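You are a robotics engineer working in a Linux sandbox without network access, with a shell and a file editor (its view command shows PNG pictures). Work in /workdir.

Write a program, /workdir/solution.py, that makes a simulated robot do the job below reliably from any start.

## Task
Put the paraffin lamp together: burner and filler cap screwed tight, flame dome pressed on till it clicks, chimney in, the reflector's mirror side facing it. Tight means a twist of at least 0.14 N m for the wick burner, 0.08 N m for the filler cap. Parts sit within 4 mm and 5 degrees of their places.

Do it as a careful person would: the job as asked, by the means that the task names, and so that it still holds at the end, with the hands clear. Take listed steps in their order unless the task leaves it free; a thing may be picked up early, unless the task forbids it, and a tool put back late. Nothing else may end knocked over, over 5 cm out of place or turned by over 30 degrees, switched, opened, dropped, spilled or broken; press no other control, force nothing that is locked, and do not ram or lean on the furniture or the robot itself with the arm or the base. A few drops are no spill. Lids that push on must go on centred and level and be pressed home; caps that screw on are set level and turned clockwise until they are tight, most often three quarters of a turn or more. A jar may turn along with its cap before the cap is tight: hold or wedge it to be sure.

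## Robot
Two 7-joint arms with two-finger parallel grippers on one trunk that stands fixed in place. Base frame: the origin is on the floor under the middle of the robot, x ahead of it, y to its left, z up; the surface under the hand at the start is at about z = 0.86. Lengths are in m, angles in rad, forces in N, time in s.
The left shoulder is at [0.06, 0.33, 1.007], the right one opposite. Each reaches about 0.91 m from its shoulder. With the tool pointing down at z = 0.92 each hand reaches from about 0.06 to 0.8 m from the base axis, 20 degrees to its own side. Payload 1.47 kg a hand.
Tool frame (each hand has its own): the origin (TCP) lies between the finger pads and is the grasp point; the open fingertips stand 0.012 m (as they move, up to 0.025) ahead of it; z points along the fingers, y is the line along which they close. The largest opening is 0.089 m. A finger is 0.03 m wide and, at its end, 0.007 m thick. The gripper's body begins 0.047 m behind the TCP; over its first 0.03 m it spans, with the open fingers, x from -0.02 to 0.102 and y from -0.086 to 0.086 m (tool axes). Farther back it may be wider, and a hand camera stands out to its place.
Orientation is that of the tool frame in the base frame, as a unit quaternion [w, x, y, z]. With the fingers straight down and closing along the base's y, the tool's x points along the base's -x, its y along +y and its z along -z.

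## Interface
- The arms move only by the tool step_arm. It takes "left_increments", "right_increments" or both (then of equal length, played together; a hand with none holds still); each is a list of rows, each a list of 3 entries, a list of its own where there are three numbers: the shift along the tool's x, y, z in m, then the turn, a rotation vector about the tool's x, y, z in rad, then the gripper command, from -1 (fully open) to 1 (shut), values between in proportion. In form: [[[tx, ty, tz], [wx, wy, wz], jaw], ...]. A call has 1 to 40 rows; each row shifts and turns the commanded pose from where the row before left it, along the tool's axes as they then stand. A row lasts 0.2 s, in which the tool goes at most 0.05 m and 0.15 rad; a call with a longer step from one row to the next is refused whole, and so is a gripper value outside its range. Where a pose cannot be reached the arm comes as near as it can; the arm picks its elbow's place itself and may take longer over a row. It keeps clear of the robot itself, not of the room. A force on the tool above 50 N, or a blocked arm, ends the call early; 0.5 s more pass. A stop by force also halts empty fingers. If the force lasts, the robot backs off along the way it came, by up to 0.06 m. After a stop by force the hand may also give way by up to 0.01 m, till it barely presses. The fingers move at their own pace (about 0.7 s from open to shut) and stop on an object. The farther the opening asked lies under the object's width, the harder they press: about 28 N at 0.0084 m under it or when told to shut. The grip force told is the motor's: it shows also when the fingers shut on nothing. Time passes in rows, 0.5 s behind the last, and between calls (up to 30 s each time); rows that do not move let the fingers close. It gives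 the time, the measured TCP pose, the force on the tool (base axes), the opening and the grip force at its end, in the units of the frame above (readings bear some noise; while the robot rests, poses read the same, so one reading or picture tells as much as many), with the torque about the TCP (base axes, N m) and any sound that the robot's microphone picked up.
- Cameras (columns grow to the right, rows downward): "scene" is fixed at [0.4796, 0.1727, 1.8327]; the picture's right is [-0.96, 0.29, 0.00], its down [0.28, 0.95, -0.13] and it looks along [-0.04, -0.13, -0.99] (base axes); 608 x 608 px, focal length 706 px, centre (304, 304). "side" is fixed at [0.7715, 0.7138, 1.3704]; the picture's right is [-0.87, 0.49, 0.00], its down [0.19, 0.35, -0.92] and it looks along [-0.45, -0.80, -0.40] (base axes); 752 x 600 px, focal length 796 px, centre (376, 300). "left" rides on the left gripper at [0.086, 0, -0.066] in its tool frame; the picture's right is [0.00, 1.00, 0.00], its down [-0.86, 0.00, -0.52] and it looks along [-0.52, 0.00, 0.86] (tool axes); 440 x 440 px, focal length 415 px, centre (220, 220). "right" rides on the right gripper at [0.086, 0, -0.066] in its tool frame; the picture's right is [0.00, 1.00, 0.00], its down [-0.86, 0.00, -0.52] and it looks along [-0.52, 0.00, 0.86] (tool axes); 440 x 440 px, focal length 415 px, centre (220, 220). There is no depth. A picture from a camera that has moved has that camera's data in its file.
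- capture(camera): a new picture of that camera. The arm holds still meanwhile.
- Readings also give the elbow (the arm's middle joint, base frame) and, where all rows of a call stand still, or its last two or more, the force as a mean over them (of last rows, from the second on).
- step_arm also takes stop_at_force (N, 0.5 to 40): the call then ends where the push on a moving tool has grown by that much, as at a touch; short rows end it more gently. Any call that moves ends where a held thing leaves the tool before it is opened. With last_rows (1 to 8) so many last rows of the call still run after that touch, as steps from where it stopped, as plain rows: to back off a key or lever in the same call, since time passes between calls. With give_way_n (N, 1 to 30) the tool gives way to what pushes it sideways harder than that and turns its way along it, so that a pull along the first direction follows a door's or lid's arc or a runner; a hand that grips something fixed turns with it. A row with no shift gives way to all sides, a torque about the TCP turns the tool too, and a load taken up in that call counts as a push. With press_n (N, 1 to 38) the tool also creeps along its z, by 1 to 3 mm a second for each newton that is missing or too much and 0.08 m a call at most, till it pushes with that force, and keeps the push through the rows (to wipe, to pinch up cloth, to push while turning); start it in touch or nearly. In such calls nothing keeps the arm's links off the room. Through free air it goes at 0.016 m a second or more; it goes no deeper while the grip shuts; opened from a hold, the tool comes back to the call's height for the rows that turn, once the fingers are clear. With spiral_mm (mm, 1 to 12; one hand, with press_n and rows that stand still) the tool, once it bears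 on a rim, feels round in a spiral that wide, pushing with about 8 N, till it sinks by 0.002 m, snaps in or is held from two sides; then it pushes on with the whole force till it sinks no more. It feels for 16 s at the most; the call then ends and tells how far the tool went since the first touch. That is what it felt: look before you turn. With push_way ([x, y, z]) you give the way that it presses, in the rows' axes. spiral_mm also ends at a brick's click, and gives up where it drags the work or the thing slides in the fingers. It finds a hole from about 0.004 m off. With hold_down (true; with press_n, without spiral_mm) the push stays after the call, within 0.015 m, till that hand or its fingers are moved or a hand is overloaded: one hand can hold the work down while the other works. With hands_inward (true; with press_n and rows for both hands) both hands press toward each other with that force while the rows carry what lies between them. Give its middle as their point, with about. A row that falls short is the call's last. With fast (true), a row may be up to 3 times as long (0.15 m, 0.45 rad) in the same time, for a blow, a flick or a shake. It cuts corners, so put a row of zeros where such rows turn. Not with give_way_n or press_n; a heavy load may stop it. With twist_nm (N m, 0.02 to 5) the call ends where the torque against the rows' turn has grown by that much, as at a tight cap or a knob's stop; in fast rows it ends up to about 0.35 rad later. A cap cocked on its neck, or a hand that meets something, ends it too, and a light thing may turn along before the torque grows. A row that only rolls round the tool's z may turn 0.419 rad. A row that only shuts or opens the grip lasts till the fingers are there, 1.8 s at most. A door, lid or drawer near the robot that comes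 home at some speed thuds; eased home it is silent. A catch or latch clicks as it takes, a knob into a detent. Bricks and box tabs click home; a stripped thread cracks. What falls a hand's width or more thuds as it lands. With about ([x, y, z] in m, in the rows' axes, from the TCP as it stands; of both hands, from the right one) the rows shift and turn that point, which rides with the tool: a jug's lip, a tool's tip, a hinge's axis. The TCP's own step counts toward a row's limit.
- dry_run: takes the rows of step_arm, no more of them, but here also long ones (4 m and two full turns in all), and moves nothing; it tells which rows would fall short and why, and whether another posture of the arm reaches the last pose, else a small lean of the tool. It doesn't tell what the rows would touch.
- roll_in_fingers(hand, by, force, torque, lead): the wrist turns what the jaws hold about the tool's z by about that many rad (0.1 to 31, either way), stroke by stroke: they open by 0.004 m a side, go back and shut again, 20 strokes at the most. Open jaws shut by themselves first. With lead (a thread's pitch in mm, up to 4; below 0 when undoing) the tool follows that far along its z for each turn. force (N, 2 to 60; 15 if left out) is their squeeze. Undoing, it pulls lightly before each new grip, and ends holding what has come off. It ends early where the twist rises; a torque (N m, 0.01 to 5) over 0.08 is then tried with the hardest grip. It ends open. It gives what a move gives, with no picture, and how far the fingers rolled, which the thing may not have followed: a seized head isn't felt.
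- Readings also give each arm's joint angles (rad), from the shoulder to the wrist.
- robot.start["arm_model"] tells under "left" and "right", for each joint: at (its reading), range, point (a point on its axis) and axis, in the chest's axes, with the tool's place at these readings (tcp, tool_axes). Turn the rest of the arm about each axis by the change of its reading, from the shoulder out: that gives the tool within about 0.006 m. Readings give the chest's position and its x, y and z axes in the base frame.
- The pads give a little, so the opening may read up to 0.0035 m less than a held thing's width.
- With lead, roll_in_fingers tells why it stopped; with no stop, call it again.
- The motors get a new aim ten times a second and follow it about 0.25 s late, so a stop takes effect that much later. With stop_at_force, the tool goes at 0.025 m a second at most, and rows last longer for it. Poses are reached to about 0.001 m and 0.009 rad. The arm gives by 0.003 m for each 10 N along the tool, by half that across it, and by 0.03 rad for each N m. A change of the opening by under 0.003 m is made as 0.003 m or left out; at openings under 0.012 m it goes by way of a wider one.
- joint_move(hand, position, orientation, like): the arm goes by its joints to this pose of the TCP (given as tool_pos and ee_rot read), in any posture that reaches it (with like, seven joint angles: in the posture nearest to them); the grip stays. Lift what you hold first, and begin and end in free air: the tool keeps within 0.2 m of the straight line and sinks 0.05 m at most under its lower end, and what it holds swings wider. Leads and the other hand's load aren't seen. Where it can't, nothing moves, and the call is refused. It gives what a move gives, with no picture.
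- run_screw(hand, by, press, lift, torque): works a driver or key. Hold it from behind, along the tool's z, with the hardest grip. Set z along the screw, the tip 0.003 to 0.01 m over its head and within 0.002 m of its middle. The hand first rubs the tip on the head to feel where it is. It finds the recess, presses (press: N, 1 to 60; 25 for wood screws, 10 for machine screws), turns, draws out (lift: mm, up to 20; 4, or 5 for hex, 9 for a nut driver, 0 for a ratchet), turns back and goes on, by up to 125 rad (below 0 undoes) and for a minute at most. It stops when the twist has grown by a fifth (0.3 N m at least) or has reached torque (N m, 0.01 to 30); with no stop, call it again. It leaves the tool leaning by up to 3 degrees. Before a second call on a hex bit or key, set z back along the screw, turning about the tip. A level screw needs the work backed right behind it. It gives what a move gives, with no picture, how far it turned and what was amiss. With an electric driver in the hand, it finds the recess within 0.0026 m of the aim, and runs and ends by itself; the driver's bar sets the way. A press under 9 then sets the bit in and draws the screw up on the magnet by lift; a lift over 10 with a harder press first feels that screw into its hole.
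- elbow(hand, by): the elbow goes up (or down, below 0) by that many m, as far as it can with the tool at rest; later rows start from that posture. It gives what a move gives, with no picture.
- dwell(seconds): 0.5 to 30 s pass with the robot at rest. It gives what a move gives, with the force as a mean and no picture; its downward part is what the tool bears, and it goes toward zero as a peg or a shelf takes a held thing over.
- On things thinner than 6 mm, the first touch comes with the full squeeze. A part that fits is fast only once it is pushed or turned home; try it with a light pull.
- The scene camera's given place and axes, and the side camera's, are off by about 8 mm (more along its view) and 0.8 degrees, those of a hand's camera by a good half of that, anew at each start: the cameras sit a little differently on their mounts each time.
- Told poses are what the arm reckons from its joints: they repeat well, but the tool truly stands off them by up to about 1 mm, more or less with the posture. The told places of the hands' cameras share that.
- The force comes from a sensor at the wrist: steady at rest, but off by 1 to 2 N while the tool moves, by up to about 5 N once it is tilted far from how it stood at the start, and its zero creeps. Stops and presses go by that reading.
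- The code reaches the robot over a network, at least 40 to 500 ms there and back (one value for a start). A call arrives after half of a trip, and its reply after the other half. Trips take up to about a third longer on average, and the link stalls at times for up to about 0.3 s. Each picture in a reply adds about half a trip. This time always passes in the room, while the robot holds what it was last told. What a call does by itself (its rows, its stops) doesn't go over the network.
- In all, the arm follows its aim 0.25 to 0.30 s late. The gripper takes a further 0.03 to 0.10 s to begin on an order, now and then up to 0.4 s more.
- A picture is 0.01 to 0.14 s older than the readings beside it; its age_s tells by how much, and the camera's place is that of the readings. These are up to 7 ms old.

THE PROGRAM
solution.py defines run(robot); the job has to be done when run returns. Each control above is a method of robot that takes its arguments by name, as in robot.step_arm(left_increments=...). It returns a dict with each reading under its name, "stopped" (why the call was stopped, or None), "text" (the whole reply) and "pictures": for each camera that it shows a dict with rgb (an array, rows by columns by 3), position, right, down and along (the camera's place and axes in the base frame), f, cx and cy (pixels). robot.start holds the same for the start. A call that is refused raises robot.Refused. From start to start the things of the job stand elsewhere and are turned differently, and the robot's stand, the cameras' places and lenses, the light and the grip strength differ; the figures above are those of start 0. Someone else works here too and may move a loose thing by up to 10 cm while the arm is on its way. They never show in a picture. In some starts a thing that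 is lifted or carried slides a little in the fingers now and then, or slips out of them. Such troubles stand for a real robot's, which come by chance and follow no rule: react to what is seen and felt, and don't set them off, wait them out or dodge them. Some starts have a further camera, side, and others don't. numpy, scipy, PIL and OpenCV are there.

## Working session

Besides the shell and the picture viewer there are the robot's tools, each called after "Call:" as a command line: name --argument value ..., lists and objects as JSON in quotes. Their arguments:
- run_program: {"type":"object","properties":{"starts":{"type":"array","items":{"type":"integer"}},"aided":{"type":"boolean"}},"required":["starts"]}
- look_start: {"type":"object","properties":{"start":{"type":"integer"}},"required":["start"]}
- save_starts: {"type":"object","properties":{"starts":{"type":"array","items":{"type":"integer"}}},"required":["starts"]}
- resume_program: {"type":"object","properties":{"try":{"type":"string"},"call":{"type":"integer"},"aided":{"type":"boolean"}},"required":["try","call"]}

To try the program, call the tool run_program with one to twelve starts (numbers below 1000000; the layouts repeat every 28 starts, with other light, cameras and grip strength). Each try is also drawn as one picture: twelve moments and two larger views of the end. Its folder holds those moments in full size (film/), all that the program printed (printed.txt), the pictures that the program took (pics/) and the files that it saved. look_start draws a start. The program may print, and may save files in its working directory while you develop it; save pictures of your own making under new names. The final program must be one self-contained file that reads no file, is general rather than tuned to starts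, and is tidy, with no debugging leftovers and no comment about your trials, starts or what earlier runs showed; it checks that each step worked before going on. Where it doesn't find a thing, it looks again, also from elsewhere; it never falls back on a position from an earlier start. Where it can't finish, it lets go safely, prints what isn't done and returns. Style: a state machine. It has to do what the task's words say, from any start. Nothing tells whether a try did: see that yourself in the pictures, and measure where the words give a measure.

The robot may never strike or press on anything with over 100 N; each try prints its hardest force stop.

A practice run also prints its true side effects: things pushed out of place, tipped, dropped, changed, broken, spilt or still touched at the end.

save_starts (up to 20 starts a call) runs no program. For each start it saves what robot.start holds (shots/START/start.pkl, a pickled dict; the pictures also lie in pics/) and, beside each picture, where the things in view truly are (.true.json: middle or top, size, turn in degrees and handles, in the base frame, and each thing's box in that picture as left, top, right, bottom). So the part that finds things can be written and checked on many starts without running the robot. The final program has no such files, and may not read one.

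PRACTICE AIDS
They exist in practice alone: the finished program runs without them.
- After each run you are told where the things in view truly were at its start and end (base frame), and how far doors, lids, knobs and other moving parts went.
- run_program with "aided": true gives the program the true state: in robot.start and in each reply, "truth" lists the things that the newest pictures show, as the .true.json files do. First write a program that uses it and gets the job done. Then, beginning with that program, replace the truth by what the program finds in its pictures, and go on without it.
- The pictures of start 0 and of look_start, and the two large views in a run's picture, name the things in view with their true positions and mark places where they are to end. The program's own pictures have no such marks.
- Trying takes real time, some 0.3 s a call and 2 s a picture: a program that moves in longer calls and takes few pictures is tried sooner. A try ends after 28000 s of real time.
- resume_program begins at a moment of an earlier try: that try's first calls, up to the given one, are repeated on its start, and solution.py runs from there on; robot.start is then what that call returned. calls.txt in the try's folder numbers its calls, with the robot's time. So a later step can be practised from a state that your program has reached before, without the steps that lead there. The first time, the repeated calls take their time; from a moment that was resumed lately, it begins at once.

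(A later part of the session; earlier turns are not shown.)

```bash
cd /workdir && cat src/50_rig.py
```

```text
# --------------------------------------------------------------------------
# Moving the arms
# --------------------------------------------------------------------------

Load = namedtuple("Load", "part grasp")
Move = namedtuple("Move", "cost path joints")


class Rig:
    """The robot's controls and readings, and the room that its arms have."""
    PARKED = {hand: np.array([1.05 * side, -0.55, 0, 1.65, 0, 2.1, 0]) for hand, side in zip(HANDS, (1, -1))}
    TRAVEL_MARGIN, EMPTY = 0.025, 1.2 * MM

    def __init__(self, robot, bench):
        self.robot, self.bench, self.reading = robot, bench, robot.start
        chest = np.array(robot.start["chest position"])
        self.arms = {hand: Arm(robot.start["arm_model"][hand], chest) for hand in HANDS}
        shoulders = [(arm.shoulder[:2], 0.16, 1.2) for arm in self.arms.values()]
        self.posts = [(np.array([-0.03, 0.0]), 0.06, 2.0)] + shoulders
        self.aim = {hand: self.tool(hand) for hand in HANDS}
        self.jaws = {hand: OPENING for hand in HANDS}
        self.load = {hand: None for hand in HANDS}
        self.goal, self.shunned = dict(self.aim), {hand: [] for hand in HANDS}
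        self.clicked = self.settled = False
        self.random = np.random.default_rng(0)

    # Readings

    def tool(self, hand):
        w, x, y, z = self.reading[f"{hand}_ee_rot"]
        return shift(self.reading[f"{hand}_tool_pos"]) @ turn(Rotation.from_quat([x, y, z, w]).as_rotvec())

    def joints(self, hand):
        return self.arms[hand].signs * self.reading[f"{hand}_joint angles"]

    def width(self, hand):
        return self.reading[f"{hand}_gripper_width"]

    def force(self, hand):
        return np.array(self.reading[f"{hand}_wrist_force"])

    def torque(self, hand):
        return np.array(self.reading[f"{hand}_wrist_torque"])

    def balls(self, hand):
        return np.c_[self.arms[hand].balls(self.joints(hand))[0], Arm.RADII]

    def outline(self, hands):
        """What these arms put in a camera's way: their grippers with their poses, and their balls."""
        return ([(Gripper.at(self.width(hand)), self.tool(hand)) for hand in hands],
                np.vstack([np.zeros((0, 4))] + [self.balls(hand) for hand in hands]))

    @contextlib.contextmanager
    def supposing(self, hand, joints, width):
        """Lets plans be made as if this arm stood in another posture."""
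        actual, arm = self.reading, self.arms[hand]
        tool = arm.forward(joints)[0][0]
        self.reading = {**actual, f"{hand}_joint angles": arm.signs * joints, f"{hand}_gripper_width": width,
                        f"{hand}_tool_pos": tool[:3, 3], f"{hand}_ee_rot": quaternion(tool)}
        yield
        self.reading = actual

    def call(self, control, **arguments):
        """Runs a control that moves or waits; tells why it was stopped, if it was.

        Fingers that close in on a load are given the time to show whether they still hold it.
        """
        widths = {hand: self.width(hand) for hand in HANDS if self.load[hand]}
        self.reading = reading = getattr(self.robot, control)(**arguments)
        self.settled = control == "dwell"
        self.clicked |= any(sound in str(reading.get("heard")) for sound in ("snap", "click"))
        for hand, before in widths.items():
            part, grasp = self.load[hand]
            part.pose = self.tool(hand) @ inv(grasp.pose)
            if self.width(hand) < self.EMPTY:
                self.unload(hand)
                part.pose, self.aim[hand] = None, self.tool(hand)
                raise Trouble(f"the {part.name} slipped out")
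            if self.width(hand) < before - 2 * MM:
                self.call("dwell", seconds=0.5)
        return reading["stopped"]

    def hold(self, hand, part, width):
        """Notes that the part, where it is now, rides with this hand."""
        self.load[hand], part.held = Load(part, Grasp(inv(part.pose) @ self.tool(hand), width, 0.0)), True

    def unload(self, hand):
        self.load[hand].part.held, self.load[hand] = False, None

    def settle(self):
        if not self.settled:
            self.call("dwell", seconds=0.5)

    # Room

    def room(self, hand, points, skip, within, alone):
        """Distances from points to all that this arm must not touch; alone leaves the other arm out."""
        result = self.bench.distance(points, skip, within)
        for place, radius, top in self.posts:
            if norm(place - self.arms[hand].shoulder[:2]) > 0:
                result = np.minimum(result, post_distance(points, place, radius, top))
        if not alone:
            other = OTHER[hand]
            balls = self.balls(other)
            squares = (points ** 2).sum(-1)[..., None] + (balls[:, :3] ** 2).sum(1) - 2 * points @ balls[:, :3].T
            result = np.minimum(result, (np.sqrt(np.abs(squares)) - balls[:, 3]).min(-1) - 0.02)
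            gripper = Gripper.at(self.width(other))
            result = np.minimum(result, gripper.distance(points, self.tool(other), within + 0.02) - 0.02)
            if self.load[other] and self.load[other].part not in skip:
                part, grasp = self.load[other]
                result = np.minimum(result, part.distance(points, self.tool(other) @ inv(grasp.pose)) - 0.02)
        return result

    def hand_room(self, hand, tools, width, skip=(), alone=False):
        points, pads = Gripper.at(width).points, Gripper.at(width).pads
        result = (tools[:, 2, :3] @ points.T - pads).min(1) + tools[:, 2, 3] - TABLE
        above = np.flatnonzero(result > -0.01)
        for batch in np.array_split(above, len(above) // 200 + 1) if len(above) else ():
            result[batch] = (self.room(hand, carry(tools[batch], points), skip, 0.05, alone) - pads).min(1)
        return result

    def load_room(self, hand, tools):
        """The room that the load has, and what it would have left if it sagged; of that, less is enough."""
        if not self.load[hand]:
            return np.ones((len(tools), 2))
        part, grasp = self.load[hand]
        points = part.cloud(tools @ inv(grasp.pose))
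        return np.c_[self.room(hand, points, (), 0.05, False).min(1),
                     self.bench.distance(points - part.sag * UP).min(1) + 0.015]

    def arm_room(self, hand, joints, skip=(), alone=False):
        arm = self.arms[hand]
        centres, tools = arm.balls(joints), arm.forward(joints)[0]
        result = (self.room(hand, centres, skip, 0.14, alone) - Arm.RADII).min(1)
        front = carry(tools, np.array([[0, 0, -0.01], [0, 0, -0.08], [0.07, 0, -0.08], [0, 0, -0.17]]))
        to_upper_arm = (norm(front[:, :, None] - centres[:, None, :4], axis=-1) - Arm.RADII[:4]).min((1, 2))
        to_base = post_distance(front, arm.shoulder[:2], 0.09, 1.08).min(1)
        return np.minimum(result, np.minimum(to_upper_arm, to_base) - 0.06)

    def moves(self, hand, paths, width, skip=(), alone=False, margin=1.5 * MM, seeds=None):
        """For each path (straight steps through a few tool poses) the easiest Move, or None."""
        arm, count = self.arms[hand], paths.shape[1]
        spare = np.full(len(paths), 0.05)
        for k in np.roll(np.arange(count), -2):
            clear = np.flatnonzero(spare >= margin)
            spare[clear] = np.minimum(spare[clear], self.hand_room(hand, paths[clear, k], width, skip, alone))
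        owners = np.flatnonzero(spare >= margin)
        starts = arm.seeds(paths[owners, 0]) if seeds is None else np.tile(seeds, (len(owners), 1, 1))
        owners, joints = np.repeat(owners, starts.shape[1]), starts.reshape(-1, 1, 7)
        costs = 1.5 * np.exp(-(spare[owners] - margin) / 0.005)
        for pose in self.shunned[hand]:
            costs += 8 / (1 + norm((paths[owners, 0] - pose) * [1.5, 1.5, 1.5, 50], axis=(1, 2)))
        for k in range(count):
            if not len(owners):
                break
            step, good = arm.solve(paths[owners, k], joints[:, -1], 8 if k else 24)
            good &= (np.abs(step - joints[:, -1]).max(1) < 0.7) | (k == 0)
            owners, costs, joints = owners[good], costs[good], np.concatenate([joints, step[:, None]], 1)[good]
            if len(owners):
                room = self.arm_room(hand, joints[:, -1], skip, alone)
                costs += (arm.strain(joints[:, -1]) + np.exp(-np.maximum(room, 0) / 0.02)) / count
                good = room > max(margin, 0.005)
                owners, costs, joints = owners[good], costs[good], joints[good]
        result = [None] * len(paths)
        for i in np.argsort(-costs):
            result[owners[i]] = Move(costs[i], paths[owners[i]], joints[i, 1:])
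        return result

    # Travel through free air

    def travel_room(self, hand, joints):
        """For each posture the room as things are, and that of a sagging load."""
        tools = self.arms[hand].forward(joints)[0]
        room = self.load_room(hand, tools)
        room[:, 0] = np.min([room[:, 0], self.hand_room(hand, tools, self.width(hand)), self.arm_room(hand, joints)], 0)
        return room

    def exits(self, hand, postures, scatter):
        """Postures with the tool drawn back and lifted, more or less straight, from a row of given ones."""
        arm, ways = self.arms[hand], list(itertools.product((0, 0.06), (0.025, 0.06, 0.1, 0.2)))
        tools = arm.forward(postures)[0]
        tools[:, 2, 3] = np.linspace(tools[0, 2, 3], tools[-1, 2, 3], len(tools))
        goals = np.vstack([shift(up * self.random.normal(UP, scatter)) @ tools @ shift(-back * UP) for back, up in ways])
        return arm.solve(goals, np.tile(postures, (len(ways), 1)))[0]

    def route(self, hand, goal, direct):
        """Postures that lead clear of everything to the goal, if a road map has them. A load is kept low."""
        arm, start = self.arms[hand], self.joints(hand)
        ends = np.array([start, goal])
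        at_ends = self.travel_room(hand, ends)

        def is_free(joints):
            ramps = at_ends + 0.12 * arm.length(joints[:, None] - ends)[..., None]
            return (self.travel_room(hand, joints) >= np.minimum(ramps.min(1), self.TRAVEL_MARGIN) - 2 * MM).all(1)

        def is_open(a, b):
            line = np.linspace(a, b, int(arm.length(b - a) / 0.008) + 3)[1:-1]
            return all(is_free(line[k::4]).all() for k in (2, 0, 1, 3) if len(line) > k)

        if direct and is_open(start, goal):
            return [goal]
        for count, enough, dread in ((60, 0.018, 5), (150, 0.012, 3), (300, 0.008, 0.5)):
            at_ends = np.minimum(at_ends, enough)
            scatters = np.linspace(0, 0.8, count // 35)
            exits = [self.exits(hand, np.linspace(start, goal, 5), scatter) for scatter in scatters]
            shares = np.clip(self.random.uniform(-0.4, 1.4, (count, 1)), 0, 1)
            noise = self.random.normal([0, -0.5, 0, 0, 0, 0.3, 0], 1, (count, 7))
            noise *= self.random.uniform(0.05, count / 150, (count, 1))
            nodes = np.vstack([*exits, np.clip(start + shares * (goal - start) + noise, Arm.LOW, Arm.HIGH)])
            nodes = np.vstack([ends, nodes[is_free(nodes)]])
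            heights = arm.forward(nodes)[0][:, 2, 3] * bool(self.load[hand])
            climbs = dread * np.maximum(heights - heights[:2].max(), 0)
            lengths = arm.length(nodes[:, None] - nodes) + np.abs(climbs[:, None] - climbs) + 0.15
            chain = shortest_chain(nodes, lengths, is_open, 2 * count)
            if chain:
                return chain
        return []

    def travel(self, hand, goal):
        """Goes to a posture. Where the robot refuses a stretch, another way is sought; a hemmed-in hand edges out."""
        self.goal[hand] = self.arms[hand].forward(goal)[0][0]
        for direct in (True, False, False):
            route = self.route(hand, goal, direct)
            if route and all(self.hop(hand, self.joints(hand), posture) for posture in route):
                return
            if not route and not self.edge_out(hand):
                break
        raise self.dead_end(hand, f"there is no way for the {hand} arm")

    def edge_out(self, hand):
        """Feels a short way up and aside, to where there is more room; tells whether there was any need."""
        arm, start = self.arms[hand], self.joints(hand)
        if self.travel_room(hand, start[None]).min() > self.TRAVEL_MARGIN:
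            return False
        goals = np.array([shift(far * way) @ self.aim[hand] for way in unit(grid(1, 0.5) + UP) for far in (0.02, 0.04)])
        joints, reached = arm.solve(goals, np.tile(start, (len(goals), 1)))
        room = np.where(reached, self.travel_room(hand, joints)[:, 0], -1).reshape(-1, 2).sum(1)
        self.slide(hand, goals[2 * room.argmax() + 1], guard=4)
        return True

    def hop(self, hand, start, goal, splits=3):
        """One straight move of the joints, in halves if it bulges too much; tells whether the robot made it."""
        arm, middle = self.arms[hand], (start + goal) / 2
        tools = arm.forward(np.linspace(start, goal, 9))[0]
        places = tools[:, :3, 3]
        bulge = norm(places - np.linspace(places[0], places[-1], 9), axis=1).max()
        sag = places[[0, -1], 2].min() - places[:, 2].min()
        if not splits or (bulge < 0.1 and sag < 0.03 and np.abs(goal - start).max() < 2.5):
            with contextlib.suppress(self.robot.Refused):
                stopped = self.call("joint_move", hand=hand, position=places[-1].tolist(),
                                    orientation=quaternion(tools[-1]).tolist(), like=(arm.signs * goal).tolist())
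                self.aim[hand] = self.tool(hand) if stopped else tools[-1]
                if stopped:
                    raise self.dead_end(hand, f"the {hand} arm was stopped: {stopped}")
                return True
        return splits > 0 and self.hop(hand, start, middle, splits - 1) and self.hop(hand, middle, goal, splits - 1)

    def is_parked(self, hand):
        return np.abs(self.joints(hand) - self.PARKED[hand]).max() < 0.4

    def park(self, hand):
        """Takes an arm out of the way; if it is hemmed in, the other one goes first."""
        if self.is_parked(hand):
            return
        try:
            self.travel(hand, self.PARKED[hand])
        except Blocked:
            self.travel(OTHER[hand], self.PARKED[OTHER[hand]])
            self.travel(hand, self.PARKED[hand])

    def come_to(self, hand, posture, opening):
        """Parks the other arm unless it holds something, and brings this one to a posture."""
        if not self.load[OTHER[hand]]:
            self.park(OTHER[hand])
        self.grip(hand, opening)
        self.travel(hand, posture)

    def dead_end(self, hand, reason):
        """The trouble to raise when the goal of this hand's last travel has proved bad. It is shunned from now on."""
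        self.shunned[hand].append(self.goal[hand])
        return Blocked(reason)

    # Straight moves and the fingers

    def rows(self, hand, rows, **options):
        """Runs rows of (shift, turn, opening); tells why they were stopped, if they were."""
        goal, increments = self.aim[hand], []
        for offset, vector, opening in rows:
            goal = goal @ shift(offset) @ turn(vector)
            increments.append([[*map(float, offset)], [*map(float, vector)], float(1 - 2 * opening / OPENING)])
        self.jaws[hand] = rows[-1][2]
        try:
            stopped = self.call("step_arm", **{f"{hand}_increments": increments}, **options)
        except self.robot.Refused as refusal:
            raise Trouble(f"the {hand} arm refused a move: {refusal}") from refusal
        self.aim[hand] = self.tool(hand) if stopped else goal
        return stopped

    def slide(self, hand, goal, stride=0.012, guard=None, swivel=0.06):
        """Goes straight to a pose. With a guard (N) it tells whether a touch ended the move."""
        start = self.aim[hand]
        span = max(norm(goal[:3, 3] - start[:3, 3]) / stride, norm(rotation_vector(inv(start) @ goal)) / swivel)
        poses = [between(start, goal, share) for share in np.linspace(0, 1, min(int(span), 39) + 2)]
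        steps = [inv(a) @ b for a, b in zip(poses, poses[1:])]
        rows = [(step[:3, 3], rotation_vector(step), self.jaws[hand]) for step in steps]
        stopped = self.rows(hand, rows, **({"stop_at_force": guard} if guard else {}))
        if "left the tool" in str(stopped) and not self.load[hand]:
            return self.slide(hand, goal, stride, guard, swivel)
        if not guard and (stopped or norm(self.tool(hand)[:3, 3] - goal[:3, 3]) > 0.008):
            raise Trouble(f"the {hand} hand did not get through: {stopped}")
        if stopped:
            way = (goal - start)[:3, 3]
            self.aim[hand] = between(start, goal, (self.tool(hand) - start)[:3, 3] @ way / (way @ way + 1e-9))
        return bool(stopped)

    def grip(self, hand, opening):
        opening = float(np.clip(opening, 0, OPENING))
        if abs(opening - self.jaws[hand]) > 0.5 * MM:
            self.rows(hand, [(STILL, STILL, opening)])

    def easing(self, hand, opening):
        """Rows that take any push and twist off the tool and then open the fingers."""
        step = inv(self.aim[hand]) @ self.tool(hand)
        return [(step[:3, 3], rotation_vector(step), self.jaws[hand]), (STILL, STILL, opening)]

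    def relax(self, hand, opening):
        self.rows(hand, self.easing(hand, opening))

    def wind(self, hand, push, span, twist):
        """Grips, pushes, and rolls clockwise until the twist has grown by that much; tells how far it rolled."""
        count, middle = int(np.ceil(span / 0.15)), self.aim[hand] @ yaw(span / 2)
        rows = [(STILL, STILL, 0), (push, STILL, 0)] + [(STILL, span / count * UP, 0)] * count
        if self.rows(hand, rows, twist_nm=twist):
            return span / 2 + rotation_vector(inv(middle) @ self.tool(hand))[2]
        return span

    def wind_back(self, hand, goal, opening):
        """Lets go, and rolls anticlockwise to a pose on the same axis."""
        angle = (rotation_vector(inv(goal) @ self.tool(hand))[2] + 0.5) % (2 * np.pi) - 0.5
        count, rest = int(abs(angle) / 0.3) + 1, inv(self.tool(hand) @ yaw(-angle)) @ goal
        self.rows(hand, self.easing(hand, opening) + [(STILL, -angle / count * UP, opening)] * count
                  + [(rest[:3, 3], rotation_vector(rest), opening)])


def shortest_chain(nodes, lengths, is_open, attempts):
    """The nodes of a short way round from the first node to the second, if one is found.

    Stretches are checked only when they are wanted; the ends of a blocked one become less welcome.
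    """
    lengths[0, 1] = lengths[1, 0] = np.inf
    checked = set()
    for _ in range(attempts):
        total, before = dijkstra(lengths, indices=1, return_predecessors=True)
        if np.isinf(total[0]):
            break
        chain = [0]
        while chain[-1] != 1:
            chain.append(before[chain[-1]])
        for a, b in zip(chain, chain[1:]):
            if (a, b) not in checked and not is_open(nodes[a], nodes[b]):
                lengths[[a, b]] += 0.2
                lengths[:, [a, b]] += 0.2
                lengths[a, b] = lengths[b, a] = np.inf
                break
            checked.add((a, b))
        else:
            return list(nodes[chain[1:]])
    return []


def post_distance(points, place, radius, top):
    aside = np.hypot(points[..., 0] - place[0], points[..., 1] - place[1]) - radius
    above = points[..., 2] - top
    return np.hypot(np.maximum(aside, 0), np.maximum(above, 0)) + np.minimum(aside, 0) * (above < 0)
```

```bash
cd /workdir && cat src/55_eyes.py src/45_search.py
```

```text
# --------------------------------------------------------------------------
# Looking
# --------------------------------------------------------------------------

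class Eyes:
    """Takes the pictures and keeps the places of the things up to date."""
    LEVEL = np.array([[0.0, 0, 1, 0], [-1, 0, 0, 0], [0, -1, 0, 0], [0, 0, 0, 1]])

    def __init__(self, rig, bench):
        self.rig, self.bench, self.palettes, self.lenses = rig, bench, {}, {}
        self.dead_ends, self.doubted, self.last_seen = {part: [] for part in bench.parts}, STILL, {}
        self.mounts = {hand: Estimate([5 * MM, 5 * MM, 9 * MM] + [0.008] * 3) for hand in HANDS}
        self.mounts["scene"] = Estimate([8 * MM, 8 * MM, 15 * MM] + [0.014] * 3)

    def look(self, camera):
        rig = self.rig
        rig.settle()
        view = View(rig.robot.capture(camera=camera)["pictures"][camera], self.mounts[camera], *rig.outline(HANDS))
        if camera in HANDS:
            self.lenses[camera] = inv(rig.tool(camera)) @ view.told
        if camera in self.palettes:
            self.sort(camera, view)
        return view

    def sort(self, camera, view):
        view.masks = self.palettes[camera].sort(view, self.bench.board)
        self.bench.clutter.carve(view, view.masks["bare"])

    def visit(self, thing, pose, distance, earlier=(), hands=HANDS, slopes=(40, 55, 70), lower=0.0):
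        """With a hand's camera, takes the picture of a thing that adds most to the earlier views."""
        rig, middle, others = self.rig, thing.centre(pose) - lower * UP, self.bench.things([thing])
        stations = list(itertools.product(circle(16), np.radians(slopes), (1, 1.3, 1.7)))
        cameras = np.array([shift(middle) @ yaw(way) @ pitch(slope) @ self.LEVEL @ yaw(roll)
                            @ shift(0, 0.05 * far * distance, -far * distance)
                            for way, slope, far in stations for roll in circle(4)])
        costs, known = np.repeat([1.5 * far for *_, far in stations], 4), np.zeros((6, 6))
        costs += self.rig.random.uniform(0, 0.3, len(costs))
        for view in earlier:
            apart = np.arccos(np.clip(cameras[:, :3, 2] @ unit(middle - view.eye), -1, 1))
            costs += 2 * np.exp(-(apart / 0.7) ** 2) + 10 * (apart < 0.35)
            costs += np.exp(-(norm(rotation_vector(inv(view.pose) @ cameras), axis=1) / 1.2) ** 2)
            known += insight(thing, pose, view.eye, view.hands, view.balls, others)
        choices = []
        for hand in hands:
            busy = [other for other in HANDS if rig.load[other]]
            tools = cameras @ inv(self.lenses[hand] @ self.mounts[hand].pose)
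            moves = rig.moves(hand, tools[:, None], OPENING, alone=not busy, margin=0.03)
            efforts = [move.cost + 0.7 * rig.arms[hand].length(move.joints[0] - rig.joints(hand)) if move else np.inf
                       for move in moves] + costs + 0.35 * (not rig.is_parked(OTHER[hand]))
            for i in efforts.reshape(-1, 4).argmin(1) + 4 * np.arange(len(stations)):
                if efforts[i] < efforts.min() + 5:
                    news = insight(thing, pose, cameras[i, :3, 3], *rig.outline(busy), others)
                    choices.append((efforts[i] + 3 * np.log(doubt(known + news)), hand, moves[i].joints[0]))
        for _, hand, joints in sorted(choices, key=lambda choice: choice[0])[:4]:
            with contextlib.suppress(Blocked):
                rig.come_to(hand, joints, OPENING)
                return self.look(hand)
        raise Blocked("no hand can get a view")

    # The tank and the cameras

    def find_tank(self):
        """Finds the tank and its board in whichever picture shows them."""
        board, tank = self.bench.board, self.bench.tank
        views = {camera: self.look(camera) for camera in ("scene", *HANDS)}
        for view in views.values():
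            across = int(0.12 / view.pixel_size(view.ground(view.middle, BOARD_TOP + TANK_TOP)[0]))
            red = cv2.blur(red_pixels(view).astype(np.float32), (across, across))
            top = view.ground(np.unravel_index(red.argmax(), red.shape)[::-1], BOARD_TOP + TANK_TOP)[0]
            guesses = [Guess(shift(top - TANK_TOP * UP) @ yaw(a), grid(0.03, 0.003), 0.003, FLAT) for a in circle(36)]
            seen = locate(tank, guesses, [view])
            if red.max() > 0.3 and seen.agreement > 0.7 * tank.sure:
                tank.pose = seen.pose
                guesses = [Guess(tank.pose @ yaw(a), grid(0.1, 0.008), 0.008, FLAT) for a in circle(120)]
                board.pose = locate(board, guesses, [view], [tank]).pose
                return views["scene"]
        raise Trouble("the tank is not to be seen")

    def calibrate(self):
        """Finds the tank, and from views all round it how each camera sits on its mount."""
        board, tank = self.bench.board, self.bench.tank
        views = {"scene": [self.find_tank()], "left": [], "right": []}
        for hand in HANDS:
            for _ in range(4):
                views[hand].append(self.visit(tank, tank.pose, 0.32, views[hand], [hand], (45, 60, 80)))
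        every = sum(views.values(), [])
        for view in every:
            guesses = [Guess(shift(depth * view.pose[:3, 2]) @ tank.pose, grid(0.04, 0.003, view.pose[:3, :2].T), 0.003,
                             [0.01] * 3 + [0.02] * 3) for depth in np.arange(-3, 4) * 8 * MM]
            error = tank.pose @ inv(locate(tank, guesses, [view], keep=3).pose)
            view.slack.change = np.r_[carry(error, view.eye)[0] - view.eye, rotation_vector(error)]
            view.update()
        subjects = {thing: Estimate(FLAT, thing.pose, thing.pose) for thing in (tank, board)}
        for looseness in (30, 2, 1, 1):
            for view in every:
                view.slack.sigma = looseness * View.SLACK
            fit(subjects, every, [tank, board], cameras=["slack", "mount"])
            tank.pose, board.pose = subjects[tank].pose, subjects[board].pose
        if any(norm(view.slack.change[:3]) > 4 * MM or sighting(tank, tank.pose, [view]).agreement < 0.7 * tank.sure
               for view in every):
            raise Trouble("the pictures of the tank do not fit together")
        for camera, own in views.items():
            self.palettes[camera] = Palette(own, self.bench)
            for view in own:
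                self.sort(camera, view)

    def look_round(self):
        """Looks at the table on both sides, where the pictures so far leave room for something tall."""
        bench = self.bench
        for place in itertools.product((0.27, 0.5), (-0.4, 0.4), [TABLE]):
            bench.clutter.rebuild(bench.things())
            if bench.clutter.distance(place + 0.2 * UP) < 0.08:
                with contextlib.suppress(Blocked):
                    self.visit(bench.tank, shift(*place), 0.45)

    def follow(self, thing, views):
        """Where the tank or the board is now; it is searched for if it has been moved."""
        near = [Guess(thing.pose, grid(0.006, 0.002), 0.002, FLAT)]
        seen = locate(thing, near, views, self.bench.things())
        if seen.agreement < 0.9 * thing.sure:
            far = [Guess(thing.pose @ yaw(a), grid(0.13, 0.004), 0.004, FLAT) for a in np.linspace(-0.8, 0.8, 9)]
            seen = max(seen, locate(thing, far, views), key=lambda s: s.evidence)
        if seen.agreement < 0.5 * thing.sure:
            raise Trouble(f"the {thing.name} is not where it was")
        return seen.pose

    # Loose parts

    def survey(self, wanted):
        """Checks the known places in the scene picture and finds the wanted parts whose places are not known."""
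        bench = self.bench
        scene = self.look("scene")
        tank, board = (self.follow(thing, [scene]) for thing in (bench.tank, bench.board))
        if norm(bench.tank.cloud(tank) - bench.tank.cloud(), axis=1).max() > 0.008:
            bench.move_tank(tank)
        if norm(bench.board.cloud(board) - bench.board.cloud(), axis=1).max() > 0.008:
            bench.board.pose = board
        for part in wanted:
            if not (part.lost or part.mounted or part.pose is None or self.is_still_there(part, scene)):
                part.hint, part.lost = part.pose, True
            if part.lost:
                part.pose, part.lost, part.mounted = None, False, False
        for part in sorted(wanted, key=lambda part: (part.is_round, -part.radius)):
            if part.pose is not None or self.find(part, scene):
                self.last_seen[part] = scene

    def is_still_there(self, part, view):
        guess = Guess(part.pose, grid(0.004, 0.001), 0.001, [2 * MM, 2 * MM, 0, 0, 0, 0])
        hidden = view.hidden(part.cloud(), self.bench.things([part])).mean() > 0.7
        return hidden or locate(part, [guess], [view], self.bench.things()).agreement > 0.2

    def homes(self, part):
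        """Guesses for the part in its stand, and where it was last seen or carried."""
        return [Guess(pose, grid(0.006, 0.002), 0.002, FREE if part.is_round else SLOTTED, pose)
                for pose in [part.hint, *self.bench.stands(part)] if pose is not None]

    def clues(self, part, view):
        """Masks of where the part may be: what has changed since this camera last saw it, and its colour."""
        before = self.last_seen.get(part)
        if before and before.mount is view.mount:
            change = cv2.GaussianBlur(tints(view) - tints(before), (0, 0), 1) * [1, 3, 0.6]
            yield norm(change - np.median(change, axis=(0, 1)), axis=2) > 0.17
        yield view.masks[part.colour]

    def candidates(self, part, view):
        """Poses in which the part may be, the likeliest first: its homes, and what this view hints at."""
        bench = self.bench
        yield from (guess.pose for guess in self.homes(part))
        for mask in self.clues(part, view):
            ranked = []
            for strength, place in patches(part, view, mask, bench)[:12]:
                guesses = resting_guesses(part.rests, place, bench, part.radius / 2 + 0.004, 0.003)
                seen = locate(part, guesses, [view], bench.things(), keep=2)
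                share = sample(mask.astype(np.float32), view.project(part.cloud(seen.pose))[None]).mean()
                if self.is_fresh(part, seen.pose):
                    ranked.append((seen.evidence * min(share / 0.4, 1) * (0.1 + strength), seen.pose))
            yield from (pose for _, pose in sorted(ranked, key=lambda entry: -entry[0])[:3])

    def is_fresh(self, part, pose):
        return all(norm(part.centre(pose) - place) > 0.025 for place in self.dead_ends[part])

    def find(self, part, view):
        """Looks closely at the likely places until one turns out to hold the part."""
        self.bench.clutter.rebuild(self.bench.things())
        for pose in self.candidates(part, view):
            with contextlib.suppress(Blocked):
                if self.is_fresh(part, pose) and self.inspect(part, pose):
                    self.dead_ends[part].clear()
                    return True
            self.dead_ends[part].append(part.centre(pose))
        return False

    def search(self, part):
        """Looks over the table with the hands' cameras."""
        for y, x in itertools.product((0, 0.3, -0.3), (0.4, 0.7)):
            with contextlib.suppress(Blocked):
                if self.find(part, self.visit(part, shift(x, y, BOARD_TOP), 0.4, slopes=(50, 65, 80))):
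                    return True
        self.dead_ends[part].clear()
        return False

    def inspect(self, part, pose):
        """Takes views of a likely place, the closer the nearer it is to the board; tells whether they show the part."""
        bench, views, place, others = self.bench, [], part.centre(pose), self.bench.things([part])
        guesses = resting_guesses(part.rests, place, bench, 0.03 + 0.4 * part.radius, 0.002)
        guesses += [guess for guess in self.homes(part) if norm(part.centre(guess.pose) - place) < 0.05]
        distance = max(0.17 + 1.2 * part.radius, min(0.05 + 1.5 * bench.board.distance(place[None])[0], 0.35))
        for count in range(4):
            views.append(self.visit(part, pose, distance, views))
            if count == (2 if part.hint is None else 0):
                guesses += resting_guesses(part.leans(), place, bench, 0.015 + part.radius / 4, MM + part.radius / 25)
            seen = locate(part, guesses, views, others, keep=6 + 3 * count)
            if seen.agreement < part.sure / 2:
                return False
            if count >= (1 if part.hint is None else 2):
                loose = Estimate(FREE, seen.pose, shift(part.centre(seen.pose)))
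                estimate = seen.estimate if np.array_equal(seen.estimate.sigma, SLOTTED) else loose
                fit({part: estimate}, views, others, (3, 2), ["slack"])
                if self.shows(part, estimate.pose, views):
                    part.pose = part.respun(estimate.pose)
                    return True
        return False

    def shows(self, part, pose, views):
        """Whether the part stands out in this pose, in the last view and in two more than speak against it."""
        others = self.bench.things([part])
        shares = np.array([sighting(part, pose, [view], others).agreement for view in views])
        clear = shares > part.sure - 0.07
        outline, colour = np.transpose([standing_out(part, pose, view, others) for view in views])[:, clear]
        overlap = -min(other.distance(part.cloud(pose), guards=False).min() for other in others)
        return (clear[-1] and clear.sum() - (shares < 0.6 * part.sure).sum() >= 2 and colour.mean() > -0.2
                and outline.mean() > 0.42 / len(views) and (overlap < 7 * MM or not part.is_round))

    def confirm(self, part, hand):
        """How far the part stands from its known place, as this hand's camera sees it; None if it is gone.

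        A place at which the part was found again after such a doubt is not doubted twice.
        """
        guess = Guess(part.pose, grid(0.012, 0.001), 0.001, [3 * MM, 3 * MM, 0.3 * MM, 0.01, 0.01, 0.02])
        seen = locate(part, [guess], [self.look(hand)], self.bench.things())
        offset = part.centre(seen.pose) - part.centre()
        if seen.agreement > 0.7 * part.sure and norm(offset) < 8 * MM:
            return offset
        doubted, self.doubted = self.doubted, part.centre()
        return STILL if norm(doubted - self.doubted) < 4 * MM else None

    # Parts at the lamp

    def measure(self, part, guesses, views, host):
        """Fits the part and what it goes onto in the same pictures, so that the cameras' errors cancel."""
        bench = self.bench
        base = bench.board if host is bench.board else bench.tank
        if base is bench.tank:
            bench.move_tank(self.follow(base, views))
        for view in views:
            view.slack.sigma = 4 * View.SLACK
        subjects = {thing: Estimate([2 * MM, 2 * MM, 0, 0, 0, 0.02], thing.pose, thing.pose) for thing in (base, host)}
        fit(subjects, views, bench.things(), cameras=["slack"])
        expected = Guess(part.pose, layers(grid(0.004, 0.001), UP, 2 * MM), 0.001, CALM)
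        seen = locate(part, [expected] + guesses, views, bench.things(), keep=20)
        subjects[part], part.pose = seen.estimate, seen.pose
        fit(subjects, views, bench.things(), (3, 2), ["slack"])
        if base is bench.tank:
            bench.move_tank(subjects[base].pose)
        for thing, estimate in subjects.items():
            thing.pose = estimate.pose
        return sighting(part, part.pose, views, bench.things()).agreement

    def gauge(self, part, guesses, views, host, wilder=(), **outlook):
        """Adds views until the part is measured beyond doubt; the more there are, the fewer edges need to show.

        The wilder guesses join in once the others have failed.
        """
        expected = part.pose
        for count in range(4):
            views.append(self.visit(part, expected, 0.2 + part.radius, views, **outlook))
            tried = [*guesses, *wilder] if count > 1 else guesses
            if count and self.measure(part, tried, views, host) > part.sure - 0.05 * (count - 1):
                return True
            part.pose = expected
        return False

    def measure_load(self, hand, host):
        """Measures the held part over its goal, with the own camera and from several sides with the other hand's.

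        It may have slid and swung between the pads; one that has sagged to their edge may hang askew as well.
        """
        rig, views = self.rig, [self.look(hand)]
        (part, grasp), tool = rig.load[hand], rig.tool(hand)
        pinch = tool @ shift(0, 0, fingertip(grasp.width) - 0.008)
        crosswise = unit(np.cross((inv(pinch) @ part.pose)[:3, 2], [0, 1, 0]))

        def slipped(swings, skews, sag, step, aside, sigma, handicap):
            slides = layers(grid(0.024, step, tool[:3, :3:2].T), tool[:3, 1], aside)
            return [Guess(pinch @ pitch(angle) @ turn(skew * crosswise) @ inv(pinch) @ part.pose @ shift(-sag * UP),
                          slides, step, sigma, tool, handicap + abs(angle) * (0.03 / part.radius) ** 2)
                    for angle in np.radians(swings) for skew in np.radians(skews)]

        guesses = slipped(range(-32, 33, 4), [0], 0.0, 1.5 * MM, 1.5 * MM, SLIPPED, 1.05)
        wilder = slipped(range(-24, 25, 4), range(-8, 9, 4), 0.85 * part.sag, 2 * MM, 3 * MM, FREE, 1.2)
        if not self.gauge(part, guesses, views, host, wilder, hands=[OTHER[hand]], slopes=(20, 35, 50), lower=part.sag):
            raise Trouble(f"the {part.name} is not to be made out in the fingers")
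        rig.hold(hand, part, rig.width(hand))

    def measure_seated(self, part):
        """Measures a part that has been let go in its seat; tells whether it was seen there."""
        home = part.host.pose @ part.seat
        guesses = [Guess(shift(0, 0, height) @ home, grid(0.006, 0.001), 0.001, FREE, handicap=1.1)
                   for height in np.arange(7) * 2 * MM]
        return self.gauge(part, guesses, [], part.host, slopes=(30, 45))
Guess = namedtuple("Guess", "pose offsets step sigma axes handicap", defaults=[np.eye(4), 1.0])
Sighting = namedtuple("Sighting", "evidence agreement pose estimate", defaults=[None])

FLAT = [0.01, 0.01, 0, 0, 0, 0.1]
FREE = [4 * MM, 4 * MM, 3 * MM, 0.15, 0.15, 0.15]
CALM = [3 * MM, 3 * MM, 3 * MM, 0.004, 0.004, 0.004]
SLIPPED = [3 * MM, 2 * MM, 3 * MM, 0.004, 0.01, 0.004]
SLOTTED = [3 * MM, 3 * MM, 0.5 * MM, 0, 0.05, 0.05]


def edge_votes(thing, pose, views, offsets=np.zeros((1, 3)), tolerance=0.0, others=None):
    """For each offset of the pose: how much of the thing's edges the pictures show, and how much they could."""
    total, count = np.zeros((2, len(offsets)))
    for view in views:
        size = view.pixel_size(thing.centre(pose))
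        blur = int(np.clip(2 ** np.round(np.log2(tolerance / size + 0.1)), 1, 8))
        if others is None:
            points, tangents = thing.edges(pose, view.eye, (2 + blur) * size)
        else:
            points, tangents = visible_edges(thing, pose, view, others)
        if len(points):
            votes, shown = view.votes(carry(pose, points), tangents @ pose[:3, :3].T, offsets, blur)
            total += votes.sum(1)
            count += shown.sum(1)
    return total, count + 10


def sighting(thing, pose, views, others=()):
    """Agreement is the share of the edges that show; evidence also grows with their number."""
    (total,), (count,) = edge_votes(thing, pose, views, others=others)
    return Sighting(total / np.sqrt(count), total / count, pose)


def standing_out(part, pose, view, others):
    """How well the outline shows on its weakest side, and how much more of the colour lies inside it than around."""
    points, tangents = visible_edges(part, pose, view, others)
    if len(points) < 10:
        return 0.0, 0.0
    votes, _ = view.votes(carry(pose, points), tangents @ pose[:3, :3].T, STILL[None], 1)
    pixels, shape = view.project(carry(pose, points)), np.zeros(view.rgb.shape[:2], np.uint8)
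    for body in part.bodies:
        cv2.fillConvexPoly(shape, cv2.convexHull(view.project(carry(pose, body.surface(4 * MM))).astype(np.int32)), 1)
    depth = ndimage.distance_transform_edt(shape) - ndimage.distance_transform_edt(1 - shape)
    sides = (pixels - view.project(part.centre(pose))) @ [np.cos(circle(12)), np.sin(circle(12))] > 0
    sides &= sample(depth, pixels[:, None]) < 2.5
    colour = view.masks[part.colour]
    return (((votes[0] @ sides + 1) / (sides.sum(0) + 2)).min(),
            colour[depth > 0].mean() - colour[np.abs(depth + 7) < 4].mean())


def locate(thing, guesses, views, others=(), keep=4):
    """The best sighting near any of the guesses: each is tried at its offsets, the best few are fitted."""
    found = []
    for guess in guesses:
        total, count = edge_votes(thing, guess.pose, views, guess.offsets, guess.step)
        scores = total / np.sqrt(count) / guess.handicap
        found.append((scores.max(), shift(guess.offsets[scores.argmax()]) @ guess.pose, guess))
    sightings = []
    for _, pose, guess in sorted(found, key=lambda entry: -entry[0])[:keep]:
        estimate = Estimate(guess.sigma, pose, shift(thing.centre(pose) - guess.axes[:3, 3]) @ guess.axes)
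        fit({thing: estimate}, views, others)
        seen = sighting(thing, estimate.pose, views, others)
        sightings.append(seen._replace(evidence=seen.evidence / guess.handicap, estimate=estimate))
    return max(sightings, key=lambda seen: seen.evidence)


def resting_guesses(rests, place, bench, radius, step):
    """A part's ways of resting, on each top that there is near a place."""
    guesses = []
    for height in np.unique(bench.support(place + grid(radius + 0.01, 0.005))):
        for rest in rests:
            sigma = FLAT if abs(rest[2, 2]) > 0.999 else FREE
            guesses.append(Guess(shift(place[0], place[1], height) @ rest, grid(radius, step), step, sigma))
    return guesses


def patches(part, view, mask, bench):
    """Places where the view shows a patch of the part's colour and size that no known thing explains.

    The strongest come first; those far from the board count as weaker.
    """
    ground = bench.clutter.CORNER + 0.003 * np.moveaxis(np.mgrid[:330, :530, 7:8], 0, -1)[:, :, 0]
    pixels = view.project(ground)
    colour = sample(mask.astype(np.float32), pixels) * view.shows(pixels)
    near, around = (cv2.GaussianBlur(colour, (0, 0), share * part.size / 0.003) for share in (0.3, 0.9))
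    contrast = (near - around) * (ground[..., 0] > bench.clutter.edge)
    peaks = (contrast == ndimage.maximum_filter(contrast, 9)) & (contrast > 0.04)
    contrast *= np.exp(-bench.board.distance(ground, within=1) / 0.25)
    found = []
    for pixel, place, strength in zip(pixels[peaks], ground[peaks], contrast[peaks]):
        place = view.ground(pixel, max(bench.support(place), BOARD_TOP) + 0.008)[0]
        ray = spread(place, place + 0.17 * unit(view.eye - place), 2 * MM)
        if not view.hidden(place[None])[0] and all(t.distance(ray).min() > 2 * MM for t in bench.things([part])):
            found.append((strength, place))
    return sorted(found, key=lambda patch: -patch[0])
```

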